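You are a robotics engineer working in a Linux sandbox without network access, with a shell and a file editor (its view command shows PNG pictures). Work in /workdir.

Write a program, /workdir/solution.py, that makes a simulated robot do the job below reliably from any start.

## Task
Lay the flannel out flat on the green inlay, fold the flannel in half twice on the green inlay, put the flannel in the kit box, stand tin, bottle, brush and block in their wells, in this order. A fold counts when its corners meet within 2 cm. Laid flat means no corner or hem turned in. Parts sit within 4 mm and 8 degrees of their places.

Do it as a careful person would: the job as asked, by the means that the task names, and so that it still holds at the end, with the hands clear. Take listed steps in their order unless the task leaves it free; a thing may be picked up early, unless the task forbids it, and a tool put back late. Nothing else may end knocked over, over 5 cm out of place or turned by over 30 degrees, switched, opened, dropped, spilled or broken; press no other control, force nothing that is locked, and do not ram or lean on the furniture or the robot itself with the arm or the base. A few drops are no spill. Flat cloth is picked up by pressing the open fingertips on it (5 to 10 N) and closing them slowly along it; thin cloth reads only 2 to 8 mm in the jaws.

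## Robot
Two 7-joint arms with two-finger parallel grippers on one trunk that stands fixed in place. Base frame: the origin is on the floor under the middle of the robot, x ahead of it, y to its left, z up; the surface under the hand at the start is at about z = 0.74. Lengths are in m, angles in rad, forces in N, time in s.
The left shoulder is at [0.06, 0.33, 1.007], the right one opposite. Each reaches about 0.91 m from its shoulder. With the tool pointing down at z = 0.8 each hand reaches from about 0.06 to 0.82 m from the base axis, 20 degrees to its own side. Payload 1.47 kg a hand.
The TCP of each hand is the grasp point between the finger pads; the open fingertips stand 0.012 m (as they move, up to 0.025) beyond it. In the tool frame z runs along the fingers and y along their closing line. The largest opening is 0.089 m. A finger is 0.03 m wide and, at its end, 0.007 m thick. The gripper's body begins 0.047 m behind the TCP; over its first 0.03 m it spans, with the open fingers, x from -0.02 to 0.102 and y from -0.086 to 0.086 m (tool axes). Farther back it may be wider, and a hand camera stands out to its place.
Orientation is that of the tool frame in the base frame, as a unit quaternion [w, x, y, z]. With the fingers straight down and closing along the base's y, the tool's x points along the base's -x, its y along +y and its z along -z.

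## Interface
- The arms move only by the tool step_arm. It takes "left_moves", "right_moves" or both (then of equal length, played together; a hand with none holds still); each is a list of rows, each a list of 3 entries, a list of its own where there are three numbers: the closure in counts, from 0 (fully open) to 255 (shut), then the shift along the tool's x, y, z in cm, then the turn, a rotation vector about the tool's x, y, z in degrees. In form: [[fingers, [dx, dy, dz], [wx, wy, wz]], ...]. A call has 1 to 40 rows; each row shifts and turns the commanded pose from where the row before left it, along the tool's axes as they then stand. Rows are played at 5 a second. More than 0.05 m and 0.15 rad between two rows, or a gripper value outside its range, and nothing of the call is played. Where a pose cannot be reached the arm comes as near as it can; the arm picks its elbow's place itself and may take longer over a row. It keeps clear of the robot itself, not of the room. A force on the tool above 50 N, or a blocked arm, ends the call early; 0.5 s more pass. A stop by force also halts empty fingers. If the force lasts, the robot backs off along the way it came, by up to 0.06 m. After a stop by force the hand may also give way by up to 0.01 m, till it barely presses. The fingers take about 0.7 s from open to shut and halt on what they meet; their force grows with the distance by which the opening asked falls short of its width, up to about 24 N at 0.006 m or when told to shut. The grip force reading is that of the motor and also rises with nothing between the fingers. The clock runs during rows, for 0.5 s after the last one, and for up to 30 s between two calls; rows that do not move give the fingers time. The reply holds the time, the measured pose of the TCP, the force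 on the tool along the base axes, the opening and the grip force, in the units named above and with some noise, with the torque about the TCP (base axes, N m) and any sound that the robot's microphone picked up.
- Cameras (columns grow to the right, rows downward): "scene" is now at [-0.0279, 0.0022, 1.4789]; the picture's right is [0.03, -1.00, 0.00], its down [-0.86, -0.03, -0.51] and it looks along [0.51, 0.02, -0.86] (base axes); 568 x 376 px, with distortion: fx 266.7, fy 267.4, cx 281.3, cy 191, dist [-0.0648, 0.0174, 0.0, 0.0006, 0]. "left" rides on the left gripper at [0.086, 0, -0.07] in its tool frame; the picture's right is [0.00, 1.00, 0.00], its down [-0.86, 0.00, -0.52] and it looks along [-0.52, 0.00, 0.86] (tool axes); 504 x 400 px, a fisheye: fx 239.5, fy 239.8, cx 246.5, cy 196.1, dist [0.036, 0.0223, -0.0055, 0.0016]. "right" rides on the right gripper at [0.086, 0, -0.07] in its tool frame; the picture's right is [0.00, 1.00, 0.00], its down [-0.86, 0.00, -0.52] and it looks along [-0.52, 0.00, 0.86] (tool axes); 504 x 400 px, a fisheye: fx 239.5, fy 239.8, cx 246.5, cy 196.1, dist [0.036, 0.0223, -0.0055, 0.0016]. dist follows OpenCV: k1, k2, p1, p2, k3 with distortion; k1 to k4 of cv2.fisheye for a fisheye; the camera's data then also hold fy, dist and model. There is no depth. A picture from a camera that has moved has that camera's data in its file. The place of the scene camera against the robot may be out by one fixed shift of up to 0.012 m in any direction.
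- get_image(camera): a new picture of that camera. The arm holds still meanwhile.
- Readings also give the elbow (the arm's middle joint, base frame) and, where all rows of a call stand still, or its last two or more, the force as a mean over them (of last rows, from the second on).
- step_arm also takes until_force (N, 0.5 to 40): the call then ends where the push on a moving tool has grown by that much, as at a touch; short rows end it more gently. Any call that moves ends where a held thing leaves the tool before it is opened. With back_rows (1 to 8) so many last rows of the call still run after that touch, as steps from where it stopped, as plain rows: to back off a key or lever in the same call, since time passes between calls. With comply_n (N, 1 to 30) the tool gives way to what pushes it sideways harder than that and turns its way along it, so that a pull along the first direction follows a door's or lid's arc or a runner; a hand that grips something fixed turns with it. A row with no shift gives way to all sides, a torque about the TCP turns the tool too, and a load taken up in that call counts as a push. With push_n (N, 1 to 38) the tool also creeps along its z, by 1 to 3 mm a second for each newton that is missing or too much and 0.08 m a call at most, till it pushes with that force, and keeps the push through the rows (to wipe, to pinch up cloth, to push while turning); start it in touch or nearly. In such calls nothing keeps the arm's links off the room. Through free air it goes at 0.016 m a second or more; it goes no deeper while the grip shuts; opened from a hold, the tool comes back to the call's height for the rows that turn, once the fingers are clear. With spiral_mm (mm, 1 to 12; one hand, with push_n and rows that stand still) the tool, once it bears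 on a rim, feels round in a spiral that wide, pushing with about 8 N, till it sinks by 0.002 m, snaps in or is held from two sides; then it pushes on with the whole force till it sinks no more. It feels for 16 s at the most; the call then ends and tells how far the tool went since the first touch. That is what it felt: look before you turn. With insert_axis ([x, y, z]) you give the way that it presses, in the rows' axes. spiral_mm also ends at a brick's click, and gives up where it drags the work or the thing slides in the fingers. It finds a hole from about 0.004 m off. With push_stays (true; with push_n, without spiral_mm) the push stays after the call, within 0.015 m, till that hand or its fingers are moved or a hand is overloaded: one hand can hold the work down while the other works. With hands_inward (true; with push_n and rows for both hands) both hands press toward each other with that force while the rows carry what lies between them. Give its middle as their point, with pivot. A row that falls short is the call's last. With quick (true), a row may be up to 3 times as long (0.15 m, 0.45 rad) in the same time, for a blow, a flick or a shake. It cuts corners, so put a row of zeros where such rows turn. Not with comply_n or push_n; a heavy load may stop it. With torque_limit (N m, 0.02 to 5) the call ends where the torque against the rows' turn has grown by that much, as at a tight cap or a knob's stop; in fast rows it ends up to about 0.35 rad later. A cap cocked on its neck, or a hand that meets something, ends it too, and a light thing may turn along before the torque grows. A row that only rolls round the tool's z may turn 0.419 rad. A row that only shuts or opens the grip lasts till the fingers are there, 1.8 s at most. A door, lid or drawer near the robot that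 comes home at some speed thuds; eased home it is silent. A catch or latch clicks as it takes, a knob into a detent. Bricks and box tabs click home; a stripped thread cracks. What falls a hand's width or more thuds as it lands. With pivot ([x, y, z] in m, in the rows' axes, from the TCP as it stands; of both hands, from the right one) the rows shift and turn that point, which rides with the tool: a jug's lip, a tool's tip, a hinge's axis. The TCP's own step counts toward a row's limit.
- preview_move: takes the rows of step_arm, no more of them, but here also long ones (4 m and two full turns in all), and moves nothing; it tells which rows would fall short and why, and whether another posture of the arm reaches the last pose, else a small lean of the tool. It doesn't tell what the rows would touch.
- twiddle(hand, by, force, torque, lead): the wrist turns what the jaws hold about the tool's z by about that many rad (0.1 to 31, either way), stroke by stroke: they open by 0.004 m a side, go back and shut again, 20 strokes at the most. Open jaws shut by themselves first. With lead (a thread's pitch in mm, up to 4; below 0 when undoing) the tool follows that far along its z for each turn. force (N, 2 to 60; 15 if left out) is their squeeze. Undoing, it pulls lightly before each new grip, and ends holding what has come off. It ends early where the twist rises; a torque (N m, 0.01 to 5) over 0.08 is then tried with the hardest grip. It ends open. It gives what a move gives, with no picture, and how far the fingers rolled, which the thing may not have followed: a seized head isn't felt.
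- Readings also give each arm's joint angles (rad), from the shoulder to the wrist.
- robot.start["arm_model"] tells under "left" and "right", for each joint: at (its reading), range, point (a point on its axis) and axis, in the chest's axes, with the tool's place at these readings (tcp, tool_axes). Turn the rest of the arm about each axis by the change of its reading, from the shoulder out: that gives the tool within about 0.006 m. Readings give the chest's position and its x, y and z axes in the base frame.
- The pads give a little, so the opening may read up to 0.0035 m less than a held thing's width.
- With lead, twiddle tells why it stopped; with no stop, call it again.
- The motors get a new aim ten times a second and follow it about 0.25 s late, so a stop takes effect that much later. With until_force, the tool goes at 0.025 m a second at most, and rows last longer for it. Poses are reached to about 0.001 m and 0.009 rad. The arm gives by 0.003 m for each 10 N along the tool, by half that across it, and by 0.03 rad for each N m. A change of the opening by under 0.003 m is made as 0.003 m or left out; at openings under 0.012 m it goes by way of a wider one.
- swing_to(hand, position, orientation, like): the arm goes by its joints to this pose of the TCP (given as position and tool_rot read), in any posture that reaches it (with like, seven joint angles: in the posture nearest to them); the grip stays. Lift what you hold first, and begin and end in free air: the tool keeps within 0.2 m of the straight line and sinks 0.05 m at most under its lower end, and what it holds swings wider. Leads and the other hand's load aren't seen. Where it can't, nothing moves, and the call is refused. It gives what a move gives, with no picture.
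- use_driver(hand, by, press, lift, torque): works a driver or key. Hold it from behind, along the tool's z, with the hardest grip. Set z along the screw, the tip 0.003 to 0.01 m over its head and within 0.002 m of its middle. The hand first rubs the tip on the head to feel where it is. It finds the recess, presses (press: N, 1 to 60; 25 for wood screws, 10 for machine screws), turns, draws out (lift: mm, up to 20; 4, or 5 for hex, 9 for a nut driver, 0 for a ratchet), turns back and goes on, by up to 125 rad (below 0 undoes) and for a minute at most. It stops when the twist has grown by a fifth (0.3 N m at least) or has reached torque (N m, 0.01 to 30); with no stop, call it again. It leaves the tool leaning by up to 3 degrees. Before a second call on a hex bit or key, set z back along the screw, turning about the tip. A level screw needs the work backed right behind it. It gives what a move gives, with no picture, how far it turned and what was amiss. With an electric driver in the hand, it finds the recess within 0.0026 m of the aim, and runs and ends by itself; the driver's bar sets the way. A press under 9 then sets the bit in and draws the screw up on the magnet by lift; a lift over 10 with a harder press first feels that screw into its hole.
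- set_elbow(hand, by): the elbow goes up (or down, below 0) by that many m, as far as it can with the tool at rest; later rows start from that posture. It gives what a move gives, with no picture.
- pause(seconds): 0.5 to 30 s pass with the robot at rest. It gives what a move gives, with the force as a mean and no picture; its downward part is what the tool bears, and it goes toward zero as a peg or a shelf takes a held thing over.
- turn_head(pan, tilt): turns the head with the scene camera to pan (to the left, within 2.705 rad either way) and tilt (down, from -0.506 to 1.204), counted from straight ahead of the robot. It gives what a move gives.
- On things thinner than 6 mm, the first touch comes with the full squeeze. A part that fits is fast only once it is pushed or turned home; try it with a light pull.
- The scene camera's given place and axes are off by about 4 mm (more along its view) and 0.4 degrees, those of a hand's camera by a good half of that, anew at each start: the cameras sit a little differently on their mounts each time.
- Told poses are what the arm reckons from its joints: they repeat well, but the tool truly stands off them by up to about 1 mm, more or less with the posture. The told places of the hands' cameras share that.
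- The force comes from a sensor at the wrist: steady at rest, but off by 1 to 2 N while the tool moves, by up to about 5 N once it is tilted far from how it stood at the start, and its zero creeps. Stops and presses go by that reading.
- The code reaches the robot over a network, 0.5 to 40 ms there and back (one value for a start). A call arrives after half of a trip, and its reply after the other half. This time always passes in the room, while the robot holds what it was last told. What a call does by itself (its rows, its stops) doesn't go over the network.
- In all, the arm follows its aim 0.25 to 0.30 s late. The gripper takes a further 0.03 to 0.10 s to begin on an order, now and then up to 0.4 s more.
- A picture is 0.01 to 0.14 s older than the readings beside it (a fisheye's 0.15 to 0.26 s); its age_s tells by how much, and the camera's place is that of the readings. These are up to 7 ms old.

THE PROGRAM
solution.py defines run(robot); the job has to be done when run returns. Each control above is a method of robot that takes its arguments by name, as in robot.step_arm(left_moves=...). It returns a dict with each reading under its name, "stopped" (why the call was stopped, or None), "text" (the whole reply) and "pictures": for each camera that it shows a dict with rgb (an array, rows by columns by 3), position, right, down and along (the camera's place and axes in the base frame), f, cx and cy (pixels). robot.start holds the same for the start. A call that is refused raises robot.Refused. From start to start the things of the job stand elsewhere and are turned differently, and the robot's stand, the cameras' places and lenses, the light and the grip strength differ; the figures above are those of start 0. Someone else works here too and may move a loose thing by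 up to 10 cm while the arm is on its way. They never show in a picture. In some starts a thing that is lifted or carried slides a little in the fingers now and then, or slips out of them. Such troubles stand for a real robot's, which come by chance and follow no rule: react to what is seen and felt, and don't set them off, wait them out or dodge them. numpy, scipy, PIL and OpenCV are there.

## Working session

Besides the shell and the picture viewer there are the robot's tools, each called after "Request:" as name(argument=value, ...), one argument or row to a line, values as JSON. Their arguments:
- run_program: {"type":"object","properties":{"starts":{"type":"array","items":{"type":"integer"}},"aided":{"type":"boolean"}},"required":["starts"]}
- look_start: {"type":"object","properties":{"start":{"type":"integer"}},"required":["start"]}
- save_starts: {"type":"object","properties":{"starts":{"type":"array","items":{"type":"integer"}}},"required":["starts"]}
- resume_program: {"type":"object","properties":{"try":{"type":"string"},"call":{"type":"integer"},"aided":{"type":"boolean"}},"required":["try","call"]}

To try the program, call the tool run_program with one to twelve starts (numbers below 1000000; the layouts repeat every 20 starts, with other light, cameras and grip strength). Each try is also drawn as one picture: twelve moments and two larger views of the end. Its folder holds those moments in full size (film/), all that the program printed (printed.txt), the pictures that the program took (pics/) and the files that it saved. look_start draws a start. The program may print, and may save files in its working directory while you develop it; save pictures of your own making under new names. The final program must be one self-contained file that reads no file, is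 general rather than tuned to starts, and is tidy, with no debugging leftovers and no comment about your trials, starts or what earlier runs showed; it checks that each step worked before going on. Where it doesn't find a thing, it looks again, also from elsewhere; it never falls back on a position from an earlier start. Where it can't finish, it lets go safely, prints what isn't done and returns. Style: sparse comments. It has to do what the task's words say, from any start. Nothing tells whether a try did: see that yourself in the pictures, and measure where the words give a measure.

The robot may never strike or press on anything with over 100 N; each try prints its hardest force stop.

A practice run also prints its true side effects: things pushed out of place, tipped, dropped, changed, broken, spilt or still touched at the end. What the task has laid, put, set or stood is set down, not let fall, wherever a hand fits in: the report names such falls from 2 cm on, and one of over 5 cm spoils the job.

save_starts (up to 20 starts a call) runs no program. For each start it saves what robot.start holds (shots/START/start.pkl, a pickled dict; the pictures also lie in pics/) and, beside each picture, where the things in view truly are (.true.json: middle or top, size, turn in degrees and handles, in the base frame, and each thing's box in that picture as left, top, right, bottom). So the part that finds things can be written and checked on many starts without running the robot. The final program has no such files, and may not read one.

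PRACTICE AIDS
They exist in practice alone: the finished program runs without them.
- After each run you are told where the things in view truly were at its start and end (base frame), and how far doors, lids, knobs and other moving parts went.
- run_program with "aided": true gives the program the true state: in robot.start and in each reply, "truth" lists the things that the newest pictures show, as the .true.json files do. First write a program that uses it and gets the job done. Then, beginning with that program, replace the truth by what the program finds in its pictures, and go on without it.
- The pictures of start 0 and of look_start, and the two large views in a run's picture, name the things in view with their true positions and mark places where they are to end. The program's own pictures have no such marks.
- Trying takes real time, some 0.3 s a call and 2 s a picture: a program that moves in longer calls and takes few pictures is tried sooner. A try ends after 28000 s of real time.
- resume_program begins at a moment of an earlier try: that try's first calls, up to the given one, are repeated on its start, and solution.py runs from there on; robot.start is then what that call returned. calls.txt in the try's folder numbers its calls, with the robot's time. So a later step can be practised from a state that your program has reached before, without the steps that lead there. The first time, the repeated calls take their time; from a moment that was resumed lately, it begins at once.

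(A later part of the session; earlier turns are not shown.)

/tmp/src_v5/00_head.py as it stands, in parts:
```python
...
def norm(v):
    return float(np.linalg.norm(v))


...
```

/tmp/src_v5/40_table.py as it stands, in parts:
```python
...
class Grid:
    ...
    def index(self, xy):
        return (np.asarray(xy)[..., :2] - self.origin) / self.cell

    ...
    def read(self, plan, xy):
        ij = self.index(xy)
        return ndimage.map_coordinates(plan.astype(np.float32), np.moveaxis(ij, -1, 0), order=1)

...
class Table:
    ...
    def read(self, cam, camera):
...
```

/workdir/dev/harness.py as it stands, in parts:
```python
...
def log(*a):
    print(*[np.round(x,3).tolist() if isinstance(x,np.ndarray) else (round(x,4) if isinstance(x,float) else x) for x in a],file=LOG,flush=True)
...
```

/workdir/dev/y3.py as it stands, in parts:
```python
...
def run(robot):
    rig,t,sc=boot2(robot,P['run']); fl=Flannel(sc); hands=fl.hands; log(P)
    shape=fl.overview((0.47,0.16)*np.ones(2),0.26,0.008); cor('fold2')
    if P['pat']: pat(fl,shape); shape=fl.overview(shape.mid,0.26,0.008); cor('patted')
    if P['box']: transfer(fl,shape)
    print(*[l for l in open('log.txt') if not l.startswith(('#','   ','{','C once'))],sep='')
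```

```bash
cd /workdir && sed -n 270,318p src/85_flannel.py; cat src/50_cloth.py src/90_run.py; sed -n 1,223p src/40_table.py
```

```text
                side = 1 if across(e) @ (shape.mid - a[0]) > 0 else -1
                if side not in sides or abs(wrap(bearing(e) - 90)) > 115:
                    continue
                tips, inward, options = {'left': a[0], 'right': b[0]}, {}, []
                for hand, (_, _, angle) in zip(HANDS, (a, b)):
                    slant = np.radians(np.clip(angle, 50, 90) / 2)
                    inward[hand] = side * across(e) * np.sin(slant) - SIDES[hand] * e * np.cos(slant)
                for skew, flips in itertools.product((0, 20, -20), FLIPS):
                    headings = {h: bearing(-inward[h]) + flip + skew * (h == 'right') for h, flip in zip(HANDS, flips)}
                    try:
                        wide, shut = ({h: hands.pose(h, tips[h] + depth * inward[h], 0.004, headings[h]) for h in HANDS}
                                      for depth in (CORNER, CORNER + PINCH / 2))
                    except Unreachable:
                        continue
                    if max(abs(wrap(headings[h] - self.rig.azimuth(h, tips[h]))) for h in HANDS) < 160 and hands.fits(wide):
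                        options.append((headings, shut))
                path, k = hands.choose(self.paths(self.spread_end(side), side), [shut for _, shut in options], widest=SIDE - 0.02)
                if path:
                    return tips, inward, options[k][0], side
        return None

    def pull(self, shape, spots, slide):
        """Press the flannel at two spots and slide the fingers apart; tells whether the hands could."""
        hands = self.hands
        orders = sorted((spots, spots[::-1]), key=lambda ends: ends[1][1] - ends[0][1])
        for apart, turns, ends in itertools.product((0, 12, 22), itertools.product((90, -90, 0, 180), repeat=2), orders):
            e = unit(ends[0] - ends[1])
            if e[1] < -0.3:
                continue
            try:
                down, out, off = ({h: hands.pose(h, xy + SIDES[h] * by * e, 0.003, bearing(e) + twist, apart * toward(-90 * SIDES[h]))
                                   for h, xy, twist in zip(HANDS, ends, turns)} for by in (0, slide, slide + 0.012))
            except Unreachable:
                continue
            if hands.feasible([out, hands.raised(off, 0.02), hands.raised(off, 0.09)], down):
                if hands.hover(down, 0.0) and self.unmoved(shape, down):
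                    self.rig.move(hands.ways([down]), 0.03)
                    self.rig.move(hands.ways([down] * 3 + [out] * 3), 0.003, push_n=5)
                    hands.rise(HANDS, {h: 0.012 * SIDES[h] * e for h in HANDS})
                return True
        return False

    def slack_lines(self, shape):
        """Lines along which the flannel falls short, as (how much, spots at the ends), in the order to pull them."""
        quad = Quad(shape)
        corners = np.array([shape.nearest(corner) for corner in quad.corners]) - 0.026 * quad.outward
        middles = np.array([shape.nearest(middle) for middle in quad.middles])
        lines = [(SIDE - quad.sides[k], corners[[k, k - 3]]) for k in range(4)]
        for a, b in (middles[::2], middles[1::2]):
SIDE = 0.312


class Shape:
    """The flannel's silhouette on the table, with its pointed places."""

    def __init__(self, grid, mask):
        self.grid, self.mask = grid, mask
        self.area = mask.sum() * grid.cell ** 2
        self.mid = grid.xy[mask].mean(0)
        line = ndimage.gaussian_filter1d(grid.outline(mask), 1.0, axis=0, mode='wrap')
        if np.sum(line[:, 0] * np.roll(line[:, 1], -1) - line[:, 1] * np.roll(line[:, 0], -1)) < 0:
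            line = line[::-1]
        arc = np.r_[0, np.cumsum(np.linalg.norm(np.diff(line, axis=0, append=line[:1]), axis=1))]
        even = np.arange(0, arc[-1], 0.002)
        self.line = np.stack([np.interp(even, arc, np.r_[c, c[0]]) for c in line.T], -1)

    def cover(self, xy, radius):
        offsets = self.grid.cell * (np.argwhere(disc(radius / self.grid.cell)) - np.ceil(radius / self.grid.cell))
        return float(self.grid.read(self.mask, xy + offsets).mean())

    def nearest(self, xy):
        return self.line[np.argmin(np.linalg.norm(self.line - xy, axis=1))]

    def tips(self, widest=140):
        """Convex vertices as (place, inward direction, angle)."""
        a, b = np.roll(self.line, 11, 0) - self.line, np.roll(self.line, -11, 0) - self.line
        angle = np.degrees(np.arctan2(b[:, 0] * a[:, 1] - b[:, 1] * a[:, 0], np.sum(a * b, 1))) % 360
        peaks = np.flatnonzero((angle == ndimage.minimum_filter1d(angle, 19, mode='wrap')) & (angle < widest))
        return [(self.line[i], unit(unit(a[i]) + unit(b[i])), angle[i]) for i in peaks]

    def bulge(self, a, b):
        """How far the outline strays from the straight line between two of its points."""
        i, j = sorted(np.argmin(np.linalg.norm(self.line - end, axis=1)) for end in (a, b))
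        off = np.abs((self.line - a) @ across(unit(b - a)))
        return min(off[i:j + 1].max(), np.r_[off[j:], off[:i + 1]].max())

    def pinch_near(self, xy, closing, opening, share=0.6):
        """The pinch nearest to a place at which both fingertips stand on cloth."""
        steps = np.arange(-0.06, 0.0601, 0.002)
        spots = xy + np.stack(np.meshgrid(steps, steps), -1).reshape(-1, 2)
        pad = np.array([u * across(closing) + v * closing for u in np.linspace(-0.014, 0.014, 8) for v in (-0.002, 0.002)])
        stand = [self.grid.read(self.mask, spots[:, None] + pad + s * (opening / 2 + 0.003) * closing).mean(1)
                 for s in (-1, 1)]
        cost = np.linalg.norm(spots - xy, axis=1) + 0.3 * np.maximum(share - np.minimum(*stand), 0)
        return spots[np.argmin(cost)]


class Quad:
    """The four-sided figure that fits a silhouette, with its corners counterclockwise."""

    def __init__(self, shape):
        line = np.roll(shape.line, -np.argmax(np.linalg.norm(shape.line - shape.mid, axis=1)), 0)
        opposite = np.argmax(np.linalg.norm(line - line[0], axis=1))
        off = (line - line[0]) @ across(line[opposite] - line[0])
        ends = [0, np.argmin(off[:opposite]), opposite, opposite + np.argmax(off[opposite:]), len(line)]
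        edges = []
        for i, j in zip(ends, ends[1:]):
            part = line[np.linspace(0.9 * i + 0.1 * j, 0.1 * i + 0.9 * j, 60).astype(int) % len(line)]
            normal = np.linalg.svd(part - part.mean(0))[2][1]
            edges.append(np.r_[normal, normal @ part.mean(0)])
        pairs = np.stack([np.roll(edges, 1, 0), edges], 1)
        self.corners = np.array([np.linalg.lstsq(pair[:, :2], pair[:, 2], rcond=None)[0] for pair in pairs])
        following = np.roll(self.corners, -1, 0)
        self.mid, self.middles = self.corners.mean(0), (self.corners + following) / 2
        self.sides = np.linalg.norm(following - self.corners, axis=1)
        self.diagonals = np.linalg.norm(self.corners[:2] - self.corners[2:], axis=1)
        ways = (following - self.corners) / self.sides[:, None]
        self.outward = np.array([unit(way) for way in np.roll(ways, 1, 0) - ways])
        self.gaps = np.array([np.linalg.norm(line - corner, axis=1).min() for corner in self.corners])
        self.blunt = self.gaps.max()
        self.stray = np.abs(line @ np.array(edges)[:, :2].T - np.array(edges)[:, 2]).min(1).max()

    def shifts(self, side):
        """The shortest moves that take the corners to those of a square."""
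        spokes = (self.corners - self.mid) @ (1, 1j)
        turns = 1j ** np.arange(4)
        moves = side / np.sqrt(2) * turns * np.exp(1j * np.angle(np.sum(spokes / turns))) - spokes
        return np.c_[moves.real, moves.imag]

    def corner_at(self, xy):
        return int(np.argmin(np.linalg.norm(self.corners - xy, axis=1)))

    def facing(self, direction):
        """The number of the side that faces most toward a direction."""
        return int(np.argmax([unit(middle - self.mid) @ direction for middle in self.middles]))


def cloth_plan(table, cam, height=0.003):
    """Plan views of where a picture shows the flannel, and of where it can tell."""
    grid, z = table.grid, table.z + height
    sure = (cam.blue < -0.52) & (cam.red > 0.2) & (cam.red < 0.56) & (cam.value > 25) & ~cam.hidden
    likely = (cam.red > 0.19) & (cam.blue < -0.2) & (cam.value > 12) & ~cam.hidden
    sure, likely = (grid.warp(cam, image, z) > 0.5 for image in (sure, likely))
    on_inlay = np.all((grid.xy > table.low + 0.006) & (grid.xy < table.high - 0.006), -1)
    sure = largest(grow(shrink(sure, 1), 2)) & sure
    mask = sure | (likely & on_inlay & grow(sure, 5))
    mask = ndimage.binary_fill_holes(shrink(grow(mask, 1.5), 1.5))
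    return largest(mask), grid.warp(cam, cam.hidden, z, 1.0) < 0.5
def let_go_and_park(table):
    """Set down what a hand may still hold, and take both hands out of the way."""
    rig = table.rig
    for hand in HANDS:
        p = rig.place(hand)
        if rig.width(hand) - rig.opening[hand] > 0.0007 and rig.now[hand + '_finger_force'] > 3:
            rig.move({hand: [(at(p, table.z + TIP + 0.01), None)]}, 0.01, until_force=4)
            rig.grip({hand: rig.width(hand) + 0.012}, rest=3)
        if p[2] < table.z + 0.12 or rig.place(hand)[2] < table.z + 0.12:
            rig.move({hand: [(at(rig.place(hand), table.z + 0.15), None)]}, 0.02)
    table.park()


def run(robot):
    table = Table(Rig(robot))
    scene = Scene(table)
    todo = ['flannel']
    try:
        table.find()
    except Trouble as trouble:
        print('Nothing is done:', trouble)
        return
    try:
        table.calibrate()
        scene.survey(NAMES)
        Flannel(scene).put_away()
        todo = []
        Stower(scene).stow_all()
    except (Trouble, robot.Refused) as trouble:
        todo += [name for name in NAMES if name not in scene.stowed]
        print('Not put away: %s (%s)' % (', '.join(todo), trouble))
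    let_go_and_park(table)
WALL_MARGIN = 0.012


class Grid:
    """A plan view of the table: cell (i, j) lies at origin + cell * (i, j)."""

    def __init__(self, low, high, cell):
        self.origin, self.cell = np.array(low[:2], float), cell
        self.shape = tuple(np.ceil((np.array(high[:2]) - self.origin) / cell).astype(int))
        self.xy = self.world(np.stack(np.indices(self.shape), -1))

    def world(self, ij):
        return self.origin + self.cell * np.asarray(ij, float)

    def index(self, xy):
        return (np.asarray(xy)[..., :2] - self.origin) / self.cell

    def warp(self, cam, image, z, fill=0.0):
        px = cam.project(np.dstack([self.xy, np.full(self.shape, z)])).astype(np.float32)
        return cv2.remap(image.astype(np.float32), px[..., 0], px[..., 1], cv2.INTER_LINEAR,
                         borderMode=cv2.BORDER_CONSTANT, borderValue=(fill,) * 4)

    def read(self, plan, xy):
        ij = self.index(xy)
        return ndimage.map_coordinates(plan.astype(np.float32), np.moveaxis(ij, -1, 0), order=1)

    def outline(self, mask):
        found, _ = cv2.findContours(mask.astype(np.uint8), cv2.RETR_EXTERNAL, cv2.CHAIN_APPROX_NONE)
        return self.world(max(found, key=cv2.contourArea)[:, 0, ::-1])


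def disc(radius):
    r = int(np.ceil(radius))
    return (np.hypot(*np.mgrid[-r:r + 1, -r:r + 1]) <= radius + 0.01).astype(np.uint8)


def grow(mask, radius):
    return cv2.dilate(mask.astype(np.uint8), disc(radius)) > 0


def shrink(mask, radius):
    return cv2.erode(mask.astype(np.uint8), disc(radius)) > 0


def largest(mask):
    labels, n = ndimage.label(mask)
    if n == 0:
        return mask
    return labels == 1 + np.argmax(np.bincount(labels.ravel())[1:])


def tints(cam, balance=(0.0, 0.0), blur=0.7):
    """Per pixel: log red/green and log blue/green less a camera's cast, and the brightness."""
    rgb = cv2.GaussianBlur(cam.rgb.astype(np.float32), (0, 0), blur)
    logs = np.log(rgb + 4)
    return logs[..., 0] - logs[..., 1] - balance[0], logs[..., 2] - logs[..., 1] - balance[1], rgb.max(-1)


def own_gripper(cam, p, R, opening):
    """The pixels of a hand camera that its gripper or the lens' rim may cover."""
    rows, cols = np.indices((cam.h, cam.w))
    hidden = np.uint8((np.hypot(cols - cam.c[0], rows - cam.c[1]) > 1.1 * cam.f[0]) | (rows - cam.c[1] > 138))
    profile = np.array([(0, 0.001), (0.009, 0.001), (0, -0.055), (0.03, -0.045), (0.06, -0.06)])
    profile += (opening / 2 - 0.0007, fingertip(opening))
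    for side in (-1, 1):
        finger = np.array([(x, side * y, z) for x in (-0.016, 0.016) for y, z in profile])
        cv2.fillConvexPoly(hidden, cv2.convexHull(np.int32(np.round(cam.project(p + finger @ R.T)))), 1)
    return hidden > 0


class Table:
    """The table top with the green inlay, and each camera's colour cast measured on the inlay."""

    def __init__(self, rig):
        self.rig = rig
        self.z = 0.74
        rig.ceiling = self.z + 0.1
        self.balance = {}
        self.mount = {}

    def weigh(self, cam, camera):
        red, blue, value = tints(cam, blur=2.0)
        usable = (value > 50) & ~cam.hidden
        if camera in HANDS:
            xy = cam.on_plane(np.moveaxis(np.indices((cam.h, cam.w))[::-1], 0, -1), self.z)[..., :2]
            usable &= np.all((xy > self.low) & (xy < self.high), -1)
        if usable.sum() > 3000:
            green = largest(usable & (red < np.percentile(red[usable], 2) + 0.06))
            self.balance[camera] = (float(np.median(red[green])), float(np.median(blue[green])))

    def read(self, cam, camera):
        cam.mounted(self.mount.get(camera, np.zeros(6)))
        cam.hidden = np.zeros((cam.h, cam.w), bool)
        if camera in HANDS:
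            cam.hidden = own_gripper(cam, self.rig.place(camera), self.rig.axes(camera), self.rig.width(camera))
        if camera not in self.balance:
            self.weigh(cam, camera)
        cam.cast = self.balance.get(camera, self.balance['scene'])
        cam.red, cam.blue, cam.value = tints(cam, cam.cast)
        wood = np.hypot(cam.red - 0.45, cam.blue + 0.29) < 0.06
        green = (np.hypot(cam.red, cam.blue) < 0.06) & ~cam.hidden
        cam.level = cam.value / np.median(np.r_[cam.value[wood], 1.25 * cam.value[green], 160.0])
        return cam

    def look(self, camera):
        return self.read(self.rig.look(camera), camera)

    def on_inlay(self, xy, margin=0.0):
        return bool(np.all(xy[:2] > self.low + margin) and np.all(xy[:2] < self.high - margin))

    def vantage(self, hand, xy, height, heading, lean=13.0):
        """The pose that puts a hand's camera at a height over a place."""
        eye = at(xy + 0.1 * height * toward(heading), self.z + height)
        return self.rig.reach(hand, lambda R: eye - R @ EYE, heading, lean * toward(heading))

    def parking(self, hand):
        side = SIDES[hand]
        p = at((max(self.mid[0] - 0.1, 0.4), self.mid[1] - 0.04 + side * 0.35), self.z + 0.25)
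        return self.rig.reach(hand, lambda R: p, side * 30.0)

    def park(self, *hands):
        return self.rig.fly({h: [(*self.parking(h), 0.04)] for h in hands or HANDS})

    def view(self, hand, xy, height, heading, lean=13.0, opening=0.0887):
        """A picture of a place from a hand's camera, or None if the hand can't get there."""
        try:
            pose = self.vantage(hand, xy, height, heading, lean)
        except Unreachable:
            return None
        return self.look(hand) if self.rig.fly({hand: [(*pose, opening)]}) else None

    def survey(self, cam):
        """Find the inlay and the table's right end, where the wall stands, in a scene picture."""
        grid = Grid((0.1, -1.0), (1.2, 0.8), 0.004)
        green = grid.warp(cam, (np.abs(cam.red) < 0.09) & (np.abs(cam.blue) < 0.1) & (cam.value > 40), self.z) > 0.5
        green = largest(grow(shrink(green, 2), 2))
        if green.sum() * grid.cell ** 2 < 0.08:
            return False
        points = grid.xy[green]
        low, high = points.min(0), points.max(0)
        if np.any(high - low < 0.42) or np.any(high - low > 0.56):
            return False
        self.low, self.high, self.mid = low, high, (low + high) / 2
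        wood = grid.warp(cam, (cam.red > 0.3) & (cam.blue < -0.14), self.z) > 0.5
        wood = grow(shrink(wood, 2), 2)[np.abs(grid.xy[:, 0, 0] - self.mid[0]) < 0.24]
        self.rig.wall = float(np.percentile(grid.xy[0, wood[wood.any(1)].argmax(1), 1], 20)) + WALL_MARGIN
        self.grid = Grid((self.low[0] - 0.06, self.rig.wall), self.high + (0.12, 0.2), 0.002)
        return True

    def find(self):
        """Survey the table from the start's picture, or else with the hands aside and the head turned about."""
        cam = Cam(self.rig.now['pictures']['scene'])
        for pan, tilt in ((0.2, 1.0), (-0.15, 0.9), (0.45, 0.9), (0.0, 0.75), (0.0, 1.2)):
            if self.survey(self.read(cam, 'scene')):
                return
            self.balance.clear()
            for hand in HANDS:
                self.rig.fly({hand: [(np.array([0.33, 0.36 * SIDES[hand], self.z + 0.3]), aim(0))]})
            self.rig.call('turn_head', pan=pan, tilt=tilt)
            cam = self.rig.look('scene')
        raise Trouble('the green inlay is not to be seen')

    def border(self, cam):
        """Pixels on the inlay's border, and the side that each lies on: near, right, far, left."""
        offsets = np.arange(-0.035, 0.0351, 0.0005)
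        rgb = (cam.rgb / 255.0) ** 2.2
        warmth = rgb[..., 0] - rgb[..., 1] * np.exp(2.2 * cam.cast[0])
        pixels, sides = [], []
        for side in range(4):
            axis, out = side % 2, np.eye(3)[side % 2] * (1 if side > 1 else -1)
            run = np.arange(self.low[1 - axis] + 0.03, self.high[1 - axis] - 0.03, 0.006)
            spots = np.full((len(run), 3), self.z)
            spots[:, axis], spots[:, 1 - axis] = (self.high if side > 1 else self.low)[axis], run
            lines = spots[:, None] + offsets[:, None] * out
            red, warm, hidden = cam.sample(cam.red, lines), cam.sample(warmth, lines), cam.sample(cam.hidden, lines, 1.0)
            for line, tint, level, unseen in zip(lines, red, warm, hidden):
                i = int(np.argmax(tint > 0.22))
                if not 14 <= i < len(offsets) - 16 or unseen[i - 14:i + 16].any():
                    continue
                if np.abs(tint[i - 14:i - 8]).max() < 0.1 and tint[i + 8:i + 16].min() > 0.34:
                    low, high = level[i - 12:i - 8].mean(), level[i + 8:i + 12].mean()
                    share = np.clip((level[i - 8:i + 9] - low) / (high - low), -0.1, 1.1)
                    pixels.append(cam.project(line[i + 8] - out * 0.0005 * (share.sum() - 0.5)))
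                    sides.append(side)
        return np.reshape(pixels, (-1, 2)), np.array(sides, int)

    def fit_mounts(self, cams):
        """The hand cameras' mount errors under which the inlay's border is one rectangle in all pictures."""
        seen = [(HANDS.index(hand), cam, *self.border(cam)) for hand, cam in cams]
        seen = [(k, cam, cam.rays(px) @ cam.rot, sides) for k, cam, px, sides in seen if len(sides) > 10]
        scale = np.r_[[0.002] * 3, [0.004] * 3]
        rough = np.r_[self.low - self.mid, self.high - self.mid, 0.0]

        def misfit(v):
            parts = [v[:12], (v[12:] - rough) / 0.02]
            for k, cam, rays, sides in seen:
                cam.mounted(v[6 * k:6 * k + 6] * scale)
                d = rays @ cam.rot.T
                distance = (self.z - cam.pos[2]) / d[:, 2]
                xy = ((cam.pos + d * distance[:, None])[:, :2] - self.mid) @ turn(UP * v[16])[:2, :2]
                off = xy[np.arange(len(sides)), sides % 2] - v[12:16][sides]
                parts.append(off * -d[:, 2] / (0.002 * distance + 0.0004))
            return np.concatenate(parts)

        best = optimize.least_squares(misfit, np.r_[np.zeros(12), rough], loss='soft_l1').x
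        self.mount.update(left=best[:6] * scale, right=best[6:12] * scale)
        self.rig.wall += (best[13] + best[15]) / 2
        self.low, self.high = self.mid + best[12:14], self.mid + best[14:16]
        self.mid = (self.low + self.high) / 2

    def calibrate(self):
        cams = []
        self.park()
        for hand in HANDS:
            middle, corner = self.mid + (-0.05, SIDES[hand] * 0.06), self.mid + (-0.2, SIDES[hand] * 0.19)
            az = self.rig.azimuth(hand, corner)
            views = [(middle, 0.42, 0), (middle, 0.42, -90), *[(corner, 0.23, az + a) for a in (-140, -50, 45, 135)],
                     (middle, 0.42, 90)]
            cams += [(hand, cam) for cam in (self.view(hand, *view) for view in views) if cam]
            self.park(hand)
        self.fit_mounts(cams)
```

```bash
cd /workdir && ls runs | tail -60 | tr '\n' ' '; grep -n "gather" -B14 -A10 runs/053_start60/log.txt | cut -c1-260
```

```text
037_start14 037_start15 037_start16 037_start17 037_start18 037_start19 037_start8 037_start9 038_start17 039_start17 040_start17 041_start17 042_start17 043_start17 044_start17 045_start17 046_start17 047_start20 047_start22 047_start23 047_start24 047_start26 047_start27 047_start29 047_start32 047_start34 047_start36 047_start38 047_start39 048_start41 048_start42 048_start43 048_start45 048_start46 048_start47 048_start49 048_start51 048_start53 048_start54 048_start57 048_start58 049_start47 050_start47 051_start47 052_start47 053_start60 053_start61 053_start62 053_start63 053_start64 053_start65 053_start66 053_start67 053_start68 053_start69 053_start70 053_start71 054_start47 055_start47 056_start47 141-# 111 step_arm  t=209.1 (11)   l [0.6369, 0.0624, 0.8716] F[-0.2, 0.0, 0.6] w0.0222/0.0 r [0.3775, -0.059, 0.8731] F[-0.3, -0.2, -0.8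] w0.0218/0.1
142-DRAPE 111 True
143-# 112 step_arm  t=210.9 (5)   r [0.4006, -0.29, 0.9899] F[-0.2, 0.0, -0.7] w0.041/0.0
144-# 113 step_arm  t=212.7 (3)   l [0.397, 0.08, 1.0768] F[0.2, 0.0, -0.2] w0.0402/0.0
145-# 114 get_image left t=None (2)  
146-VIEW 114 area 0.51 sides [314, 156, 316, 157] diag [355, 348] blunt 10 stray 7 | open 0.51 d [316, 7, 315, 9, 312, 318] 
147-FOLDED 1 True
148-# 115 step_arm  t=215.5 (5)   l [0.4506, 0.1304, 0.8609] F[0.3, -0.1, -0.2] w0.0706/0.0 r [0.4925, 0.0281, 0.8586] F[-0.3, -0.3, -0.5] w0.0694/0.1
149-# 116 get_image left t=None (1)  
150-# 117 get_image right t=None (2)  
151-# 118 step_arm  t=217.1 (4)   l [0.4512, 0.1319, 0.7646] F[0.3, -0.3, -0.1] w0.0706/0.0 r [0.4937, 0.0279, 0.765] F[-0.1, -0.2, -0.7] w0.0694/0.1
152-# 119 step_arm  t=220.7 (34)   l [0.4527, 0.1303, 0.7699] F[-0.3, -1.8, 9.3] w0.0156/1.8 r [0.4942, 0.0307, 0.7696] F[-2.1, -1.1, 10.6] w0.0148/1.4
153-# 120 step_arm  t=221.9 (10) stopped in row 2 (left hand): the held thing left the tool; the commanded pose is now the measured one  l [0.4509, 0.1324, 0.7763] F[0.1, -0.3, 0.2] w0.0179/0.0 r [0.4936, 0.0286, 0.7742] F[-0.1, -0.2, -0.7] w0.014/0.5
154-# 121 step_arm  t=228.3 (48)   l [0.4506, 0.1324, 0.812] F[0.3, -0.4, -0.5] w0.0027/24.9 r [0.4934, 0.0286, 0.8091] F[-0.2, -0.3, -0.7] w0.0031/2.7
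155:NOTE gather 121 True [0.0027, 0.0031]
156-NOTE flat
157-# 122 step_arm  t=232.2 (47)   l [0.2807, 0.0858, 0.9285] F[0.1, -0.3, -0.2] w0.0027/24.7 r [0.2807, -0.0264, 0.9286] F[-0.2, -0.3, -0.7] w0.0031/3.8
158-# 123 step_arm  t=235.8 (53)   l [0.5342, 0.0849, 0.7738] F[-0.9, -0.8, 5.4] w0.0027/24.9 r [0.533, -0.0256, 0.774] F[0.0, -0.5, 0.0] w0.0035/3.9
159-# 124 step_arm  t=238.6 (23)   l [0.5532, 0.0844, 0.8716] F[-0.2, -0.8, 0.5] w0.0226/0.0 r [0.5534, -0.0255, 0.8744] F[-0.3, -0.3, -0.5] w0.0222/0.1
160-DRAPE 124 True
161-# 125 step_arm  t=240.6 (3)   r [0.4007, -0.2903, 0.9885] F[-0.2, -0.5, -0.5] w0.0406/0.0
162-# 126 step_arm  t=243.0 (4)   l [0.3923, 0.0301, 0.9167] F[0.3, -0.2, -0.3] w0.041/0.0
163-# 127 get_image left t=None (1)  
164-VIEW 127 area 0.27 sides [162, 151, 171, 159] diag [226, 229] blunt 15 stray 13 | open 0.26 d [13, 6, 33, 29, 8, 34] 
165-NOTE fold2 xy 34 3d 34 [[1, 6, 9], [11, 3, 1], [7, 6, 4], [-19, -14, 1]]
```

```bash
cd /workdir && cat > dev/g.py <<'EOF'
import sys,re,glob,pickle,numpy as np,json
def rows(run):
    L=open(run+'/log.txt').read().split('\n')
    for i,l in enumerate(L):
        if l.startswith('NOTE gather'):
            n=int(l.split()[2]); 
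            j=max(k for k in range(i) if 'get_image right' in L[k]); m=int(L[j].split()[1])
            f=glob.glob(run+'/p%03d_*.pkl'%(m-1))
            if not f: continue
            p=pickle.load(open(f[0],'rb')); t=[x for x in p['truth'] if x['name']=='flannel']
            if not t: continue
            C=np.array(t[0]['own_corners'])
            P=[np.array(json.loads(x)) for x in re.findall(r'[lr] (\[[^\]]*\])',L[j+2])]
            w=re.findall(r'w([0-9.]+)/',L[j+2])
            e=(P[0]-P[1])[:2]; e/=np.linalg.norm(e); a=np.array([e[1],-e[0]])
            U=1e3*(C[:,:2]-P[0][:2])@a; V=1e3*(C[:,:2]-P[0][:2])@e
            near=np.where(U<0)[0]; far=np.where(U>0)[0]
            if len(near)!=2: continue
            near=near[np.argsort(-C[near,2])]; 
            far=[[k for k in far if (k-n_)%2][0] for n_ in near]
            fin=[x for x in L[i:i+25] if x.startswith('NOTE fold2')]
            s=''
            if fin:
                F=np.array(json.loads(fin[0][fin[0].index('[['):])); s=fin[0][11:17]+' x '+str([int(F[k,0]) for k in(near[0],near[1],far[1],far[0])])+' y '+str([int(F[k,1]) for k in(near[0],near[1],far[1],far[0])])+' z '+str([int(F[k,2]) for k in(near[0],near[1],far[1],far[0])])
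            print(run[5:],'outer mid %+.0f len %.0f  inner mid %+.0f len %.0f'%((U[near[0]]+U[far[0]])/2,U[far[0]]-U[near[0]],(U[near[1]]+U[far[1]])/2,U[far[1]]-U[near[1]]),'v',[int(V[k]) for k in(near[0],near[1],far[1],far[0])],'z',[int(1e3*(C[k,2]-.74)) for k in(near[0],near[1],far[1],far[0])],w,l[11:],s)
for r in sorted(glob.glob('runs/'+sys.argv[1])): rows(r)
EOF
python dev/g.py '05[35]_*'
```

```text
053_start60 outer mid +1 len 316  inner mid -2 len 314 v [25, 18, 29, 23] z [4, 1, 1, 3] ['0.0156', '0.0148']  121 True [0.0027, 0.0031] xy 34  x [1, -19, 7, 11] y [6, -14, 6, 3] z [9, 1, 4, 1]
053_start61 outer mid -8 len 314  inner mid -3 len 315 v [19, 17, 23, 27] z [6, 3, 1, 3] ['0.0172', '0.0183']  108 True [0.0032, 0.0024] xy 45  x [-5, -12, -4, 19] y [-9, -16, 8, 16] z [12, 5, 4, 6]
053_start62 outer mid -8 len 316  inner mid -1 len 313 v [24, 24, 18, 18] z [3, 3, 9, 1] ['0.018', '0.0189']  137 True [0.0025, 0.0065] xy 32  x [-19, 3, 13, 4] y [2, 5, 1, -8] z [3, 1, 1, 1]
053_start63 outer mid -1 len 314  inner mid +7 len 313 v [26, 24, 14, 19] z [2, 1, 1, 4] ['0.0152', '0.0168']  132 True [0.0028, 0.0024] xy 15  x [-3, -4, -4, 10] y [4, -3, -2, 3] z [3, 2, 1, 2]
053_start65 outer mid -2 len 318  inner mid +2 len 315 v [31, 29, 16, 16] z [1, 1, 1, 4] ['0.0175', '0.0149']  175 True [0.0056, 0.0059] xy 12  x [1, -2, -3, 5] y [7, -1, -4, -2] z [2, 3, 3, 1]
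053_start67 outer mid -5 len 312  inner mid +2 len 313 v [22, 19, 19, 18] z [7, 1, 4, 12] ['0.0168', '0.0159']  158 True [0.0032, 0.0027] xy 20  x [-3, -5, -5, 12] y [2, -6, -1, 4] z [8, 2, 1, 1]
053_start68 outer mid -2 len 314  inner mid +4 len 303 v [19, 4, 31, 12] z [7, 0, 2, 16] ['0.0176', '0.0176']  141 True [0.0027, 0.0036] xy 36  x [-4, 5, -6, 4] y [-2, -20, 14, 6] z [10, 3, 3, 1]
053_start69 outer mid +1 len 303  inner mid -1 len 311 v [26, 19, 29, 1] z [7, 1, 3, 7] ['0.0178', '0.0168']  169 True [0.0084, 0.0028] xy 52  x [15, -17, -11, 11] y [24, -17, 2, -9] z [6, 2, 4, 0]
053_start70 outer mid -5 len 309  inner mid +2 len 315 v [28, 23, 11, 14] z [4, 2, 1, 1] ['0.0179', '0.0173']  145 True [0.0028, 0.0044] xy 33  x [1, 3, -18, 15] y [1, -4, 3, 0] z [11, 8, 1, 2]
```

```bash
cd /workdir && cat > dev/g1.py <<'EOF'
import sys,re,glob,pickle,numpy as np,json
def tr(run,n):
    f=glob.glob(run+'/p%03d_*.pkl'%n)
    t=f and [x for x in pickle.load(open(f[0],'rb'))['truth'] if x['name']=='flannel']
    return np.array(t[0]['own_corners']) if t else None
def rows(run):
    L=open(run+'/log.txt').read().split('\n')
    for i,l in enumerate(L):
        if l.startswith('FOLDED 1') and any(x.startswith('FLATTEN') for x in L[max(0,i-32):i]):
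            v=[k for k in range(i) if L[k].startswith('VIEW')]
            A,B=tr(run,int(L[v[-2]].split()[1])),tr(run,int(L[v[-1]].split()[1]))
            if A is None or B is None: continue
            pairs=min([[(0,1),(3,2)],[(0,3),(1,2)]],key=lambda P:sum(np.linalg.norm(B[a]-B[b]) for a,b in P))
            if B[pairs[0][0],0]>B[pairs[1][0],0]: pairs=pairs[::-1]
            (a,b),(c,d)=pairs
            if A[a,0]+A[c,0]>A[b,0]+A[d,0]: a,b,c,d=b,a,d,c   # a,c near side when flat
            ax=(A[c]+A[d]-A[a]-A[b])[:2]; ax/=np.linalg.norm(ax)
            s0=1e3*((A[a]+A[c]-A[b]-A[d])[:2]/2)@ax
            bx=(B[c]+B[d]-B[a]-B[b])[:2]; bx/=np.linalg.norm(bx); by=np.array([-bx[1],bx[0]])
            pin=[x for x in L[v[-2]:i] if x.startswith('PINCH')]
            last=[x for x in L[v[-2]:i] if x.startswith('#') and 'step_arm' in x and ' r [' in x and ' l [' in x][-2]
            print(run[5:],'flat shear %+.0f axis %.0f'%(s0,np.degrees(np.arctan2(ax[1],ax[0]))),'| top-bottom along',np.round(1e3*np.array([(B[a]-B[b])[:2]@bx,(B[c]-B[d])[:2]@bx])).astype(int),'across',np.round(1e3*np.array([(B[a]-B[b])[:2]@by,(B[c]-B[d])[:2]@by])).astype(int),'z',np.round(1e3*(B[[a,b,c,d],2]-.74)).astype(int),'axis %.0f'%np.degrees(np.arctan2(bx[1],bx[0])),pin[-1][10:] if pin else '',re.findall(r'F\[[^\]]*\]',last))
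for g in sys.argv[1:]:
  for r in sorted(glob.glob('runs/'+g)): rows(r)
EOF
python dev/g1.py '053_*' '048_*' '047_*'
```

```text
053_start60 flat shear -6 axis 95 | top-bottom along [2 4] across [ 8 -6] z [4 1 3 1] axis 23 True [0.002, 0.002] ['F[-0.9, 0.1, 3.4]', 'F[-0.3, -0.1, -0.5]']
053_start61 flat shear -3 axis 92 | top-bottom along [-5 -5] across [2 4] z [6 3 3 1] axis 25 rue [0.002, 0.002] ['F[-0.2, 0.0, 0.5]', 'F[-0.1, 0.2, 0.2]']
053_start62 flat shear +12 axis 94 | top-bottom along [9 6] across [0 1] z [3 3 9 1] axis 24 True [0.0019, 0.0019] ['F[0.0, -0.1, -1.1]', 'F[-0.7, 0.4, -0.2]']
053_start63 flat shear -7 axis 93 | top-bottom along [-8 -7] across [2 6] z [2 1 4 1] axis 25 True [0.002, 0.0024] ['F[0.1, -0.8, -0.2]', 'F[0.1, 0.4, -0.4]']
053_start65 flat shear -4 axis 105 | top-bottom along [-5 -2] across [2 0] z [1 1 4 1] axis 22 True [0.0026, 0.002] ['F[-0.3, 0.3, 0.7]', 'F[-0.3, -0.6, 0.5]']
053_start67 flat shear -10 axis 88 | top-bottom along [-6 -7] across [ 3 -1] z [ 7  1 12  4] axis 24 True [0.002, 0.002] ['F[0.0, 0.2, -0.2]', 'F[0.2, 0.4, 0.0]']
053_start68 flat shear -19 axis 90 | top-bottom along [-10  -1] across [ 16 -19] z [ 7  0 16  2] axis 24 True [0.0021, 0.0021] ['F[0.5, 0.1, -0.1]', 'F[0.2, 0.1, 0.5]']
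053_start69 flat shear -16 axis 91 | top-bottom along [ 6 -1] across [  7 -28] z [7 1 7 3] axis 26 True [0.0021, 0.0021] ['F[-0.8, 0.7, 0.7]', 'F[-0.5, -0.7, -0.5]']
053_start70 flat shear -10 axis 91 | top-bottom along [ -4 -10] across [5 2] z [4 2 1 1] axis 24 True [0.0021, 0.0021] ['F[0.4, 1.0, 0.7]', 'F[-0.3, -0.5, 0.0]']
048_start41 flat shear -6 axis 92 | top-bottom along [-3 -2] across [4 1] z [5 1 5 1] axis 25 True [0.0019, 0.0019] ['F[0.2, -0.5, 0.1]', 'F[0.0, 0.1, 0.1]']
048_start46 flat shear -3 axis 90 | top-bottom along [3 6] across [  4 -13] z [ 6 10  7  3] axis 26 True [0.002, 0.002] ['F[-0.6, 0.6, 1.9]', 'F[0.3, 0.3, 2.3]']
048_start47 flat shear -7 axis 93 | top-bottom along [-5 -4] across [3 2] z [6 4 3 1] axis 25 rue [0.0021, 0.0021] ['F[0.0, 0.0, -0.2]', 'F[-0.5, -0.6, -0.1]']
048_start54 flat shear -9 axis 90 | top-bottom along [-7 -7] across [3 6] z [4 1 8 7] axis 24 True [0.0019, 0.0019] ['F[0.0, 0.2, 0.5]', 'F[-0.3, -0.1, -0.3]']
048_start57 flat shear -5 axis 91 | top-bottom along [-2 -4] across [ 2 -1] z [12  2  2  1] axis 26 rue [0.0019, 0.0019] ['F[0.3, -0.5, -0.9]', 'F[-0.5, -0.1, 0.1]']
048_start58 flat shear -4 axis 89 | top-bottom along [-2 -1] across [7 3] z [3 1 4 1] axis 25 True [0.002, 0.002] ['F[0.3, -0.1, 0.1]', 'F[0.0, 0.0, 0.5]']
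047_start23 flat shear -1 axis 90 | top-bottom along [-1 -1] across [0 4] z [4 1 3 1] axis 25 True [0.002, 0.002] ['F[-0.1, 0.6, -0.5]', 'F[-0.3, 0.2, -0.5]']
047_start24 flat shear -4 axis 90 | top-bottom along [-6 -2] across [3 8] z [9 2 2 8] axis 25 True [0.002, 0.002] ['F[-0.3, 0.2, 0.8]', 'F[0.5, 0.1, -0.3]']
047_start27 flat shear -0 axis 93 | top-bottom along [ 3 -7] across [1 1] z [10  1 16  1] axis 25 True [0.0019, 0.0019] ['F[-0.2, -0.2, -0.4]', 'F[0.0, 0.0, 0.2]']
047_start32 flat shear -5 axis 92 | top-bottom along [-9 -7] across [-10   4] z [13 11  4  2] axis 27 True [0.0019, 0.0019] ['F[0.0, -0.1, 0.3]', 'F[0.3, 0.0, 0.4]']
047_start36 flat shear +13 axis 91 | top-bottom along [8 4] across [-9  3] z [20  3  5  1] axis 26 True [0.002, 0.002] ['F[0.2, 0.2, -0.2]', 'F[-0.3, 0.3, -0.5]']
047_start38 flat shear +5 axis 87 | top-bottom along [4 4] across [-12 -12] z [10  7  3  1] axis 26 True [0.0099, 0.0104] ['F[-0.3, 0.5, 0.0]', 'F[-1.0, -0.6, -0.3]']
047_start39 flat shear +8 axis 86 | top-bottom along [14  6] across [-2  1] z [19  3  5  3] axis 26 True [0.0023, 0.0021] ['F[-0.6, 0.9, 0.8]', 'F[0.3, 0.4, -0.2]']
```

```bash
cd /workdir; for r in 049 050 051 052 054 055; do echo == $r; grep -v "^#\|^   " runs/${r}_start47/log.txt | cut -c1-250; done
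```

```text
== 049
{'run': '048_start47', 'W': 0.075, 'F': 10, 'inset': 0.015, 'box': True, 'dz': -0.012, 'SW': 0.036}
VIEW 3 area 0.52 sides [158, 320, 156, 314] diag [352, 355] blunt 5 stray 3 | open 0.51 d [6, 313, 4, 314, 318, 309] 
C once xy 318 [[293, 211, 6], [299, 210, 4], [582, 343, 1], [578, 343, 3]]
choose 0
PINCH 7 True [0.004, 0.0044]
C pinched xy 235 [[332, 233, 6], [336, 231, 4], [547, 328, 1], [538, 326, 4]]
along hem [-45.0, -42.0, 38.0, 43.0] z0 [0.746, 0.744, 0.741, 0.743]
C hang xy 30 [[286, 228, 40], [295, 223, 35], [305, 213, 33], [315, 220, 45]]
VIEW 15 area 0.28 sides [164, 169, 159, 161] diag [230, 232] blunt 11 stray 8 | open 0.27 d [5, 20, 18, 23, 26, 19] 
C fold2 xy 25 [[422, 231, 6], [422, 226, 4], [425, 206, 1], [439, 217, 1]]
FOLDED 2 True
INTO_BOX 24 
VIEW 27 area 0.27 sides [176, 156, 153, 159] diag [228, 227] blunt 12 stray 10 | open 0.26 d [3, 11, 3, 16, 13, 14] 
C box xy 15 [[345, -51, 13], [345, -53, 11], [342, -63, 8], [342, -66, 7]]
FOLDED 2 False
INBOX False [0.088, 0.1]
== 050
{'run': '048_start47', 'W': 0.075, 'F': 10, 'inset': 0.015, 'box': False, 'dz': -0.012, 'SW': 0.036, 'far': 0.144, 'shift': 0.002, 'lay': 'edge', 'roll': 0, 'grow': 0.0, 'apart': 15}
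VIEW 3 area 0.52 sides [314, 158, 319, 156] diag [355, 352] blunt 5 stray 3 | open 0.51 d [6, 313, 4, 314, 318, 309] 
C once xy 318 [[293, 211, 6], [299, 210, 4], [582, 343, 1], [578, 343, 3]]
path [([0.17, 0.15], 0.195, 10), ([0.17, 0.15], 0.085, 10), ([0.26, 0.15], 0.074, 7.0), ([0.34, 0.15], 0.034, 3.0), ([0.52, 0.15], 0.028, 0), ([0.55, 0.15], 0.006, 0)]
PINCH 7 True [0.0032, 0.0032]
C pinched xy 230 [[340, 237, 6], [346, 237, 4], [552, 327, 1], [545, 326, 4]]
along hem [-54.0, -54.0, 34.0, 37.0]
C hang xy 27 [[152, 233, 80], [158, 227, 80], [163, 212, 50], [177, 223, 65]]
C down xy 29 [[438, 234, 9], [442, 229, 6], [416, 216, 2], [433, 224, 2]]
VIEW 18 area 0.27 sides [152, 171, 166, 154] diag [232, 222] blunt 17 stray 14 | open 0.27 d [6, 30, 20, 13, 30, 11] 
C fold2 xy 30 [[439, 233, 10], [442, 229, 6], [415, 216, 2], [433, 224, 3]]
FOLDED 2 False
== 051
{'run': '048_start47', 'W': 0.075, 'F': 10, 'inset': 0.015, 'box': False, 'dz': -0.012, 'SW': 0.036, 'far': 0.144, 'shift': 0.002, 'lay': 'flat', 'roll': 40, 'grow': 0.0, 'apart': 15}
VIEW 3 area 0.52 sides [314, 158, 319, 156] diag [355, 352] blunt 5 stray 3 | open 0.51 d [6, 313, 4, 314, 318, 309] 
C once xy 318 [[293, 211, 6], [299, 210, 4], [582, 343, 1], [578, 343, 3]]
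path [([0.31, 0.15], 0.163, 40), ([0.31, 0.15], 0.138, 40), ([0.41, 0.15], 0.103, 40), ([0.48, 0.15], 0.058, 28.0), ([0.53, 0.15], 0.033, 12.0), ([0.55, 0.15], 0.008, 0)]
PINCH 7 True [0.004, 0.0027]
C pinched xy 230 [[337, 241, 6], [341, 239, 4], [550, 328, 1], [544, 327, 3]]
along hem [-53.0, -50.0, 35.0, 38.0]
C hang xy 36 [[272, 234, 59], [283, 229, 54], [299, 212, 18], [306, 222, 36]]
C down xy 33 [[438, 235, 7], [437, 229, 6], [412, 215, 3], [441, 231, 1]]
VIEW 18 area 0.27 sides [179, 161, 156, 156] diag [225, 235] blunt 18 stray 15 | open 0.27 d [6, 29, 33, 10, 32, 8] 
C fold2 xy 33 [[437, 235, 9], [437, 229, 8], [412, 215, 4], [441, 231, 1]]
FOLDED 2 False
== 052
{'run': '048_start47', 'W': 0.07, 'F': 10, 'inset': 0.015, 'box': False, 'dz': -0.012, 'SW': 0.036, 'far': 0.144, 'shift': 0.0, 'lay': 'flat', 'roll': 10, 'grow': 0.0, 'apart': 15, 'stop': 0.018, 'up': 0.012, 'endroll': 35, 'x': 0.06}
VIEW 3 area 0.52 sides [314, 158, 319, 156] diag [355, 352] blunt 5 stray 3 | open 0.51 d [6, 313, 4, 314, 318, 309] 
C once xy 318 [[293, 211, 6], [299, 210, 4], [582, 343, 1], [578, 343, 3]]
path [([0.28, 0.15], 0.163, 10), ([0.28, 0.15], 0.138, 10), ([0.38, 0.15], 0.103, 14.5), ([0.45, 0.15], 0.058, 20.5), ([0.5, 0.15], 0.033, 25), ([0.52, 0.15], 0.008, 25)]
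widths [0.0172, 0.0176] [0.0, 0.1]
C pinched xy 265 [[317, 225, 6], [323, 225, 4], [559, 334, 1], [555, 333, 4]]
along hem [-28.0, -28.0, 25.0, 25.0]
C hang xy 33 [[254, 236, 42], [262, 230, 40], [274, 226, 20], [287, 231, 34]]
VIEW 17 area 0.27 sides [158, 153, 165, 158] diag [223, 226] blunt 8 stray 5 | open 0.26 d [5, 16, 18, 10, 17, 7] 
C fold2 xy 18 [[394, 233, 12], [396, 229, 9], [381, 226, 3], [398, 233, 3]]
FOLDED 2 True
== 054
{'run': '048_start47', 'A': True, 'B': True, 'W': 0.04, 'tilt': 42, 'inset': 0.016, 'depth': 0.036, 'WB': 0.04, 'stay': 1.0, 'drag': -45, 'roll': 20}
VIEW 3 area 0.52 sides [314, 158, 319, 156] diag [355, 352] blunt 5 stray 3 | open 0.51 d [6, 313, 4, 314, 318, 309] 
C once xy 318 [[293, 211, 6], [299, 210, 4], [582, 343, 1], [578, 343, 3]] top 0.748
plan 180 1 True
w 0.0021
C hang xy 52 [[347, 309, 46], [328, 306, 42], [348, 285, 42], [379, 296, 43]] top 0.993
w 0.0021
VIEW 16 area 0.27 sides [158, 150, 161, 192] diag [249, 215] blunt 24 stray 19 | open 0.27 d [30, 23, 27, 20, 11, 49] 
C fold2 xy 49 [[410, 252, 9], [385, 235, 8], [403, 248, 1], [424, 265, 5]] top 0.773
FOLDED 2 False
planB -50 90 False
planB -50 -90 False
planB -140 90 False
planB -140 -90 False
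planB 40 90 False
planB 40 -90 False
planB 130 90 False
planB 130 -90 False
== 055
{'run': '048_start47', 'A': False, 'B': True, 'W': 0.04, 'tilt': 42, 'inset': 0.016, 'depth': 0.036, 'WB': 0.04, 'stay': 1.0, 'drag': -90, 'roll': 20}
VIEW 3 area 0.52 sides [314, 158, 319, 156] diag [355, 352] blunt 5 stray 3 | open 0.51 d [6, 313, 4, 314, 318, 309] 
C once xy 318 [[293, 211, 6], [299, 210, 4], [582, 343, 1], [578, 343, 3]] top 0.748
DRAPE 13 True
VIEW 16 area 0.26 sides [157, 160, 162, 155] diag [222, 227] blunt 6 stray 5 | open 0.25 d [8, 9, 18, 25, 11, 19] 
C fold2 xy 25 [[396, 236, 9], [403, 235, 6], [401, 242, 1], [419, 245, 3]] top 0.77
FOLDED 2 True
planB -50 90 False
planB -50 -90 False
planB -140 90 False
planB -140 -90 False
planB 40 90 False
planB 40 -90 False
planB 130 90 False
planB 130 -90 False
```

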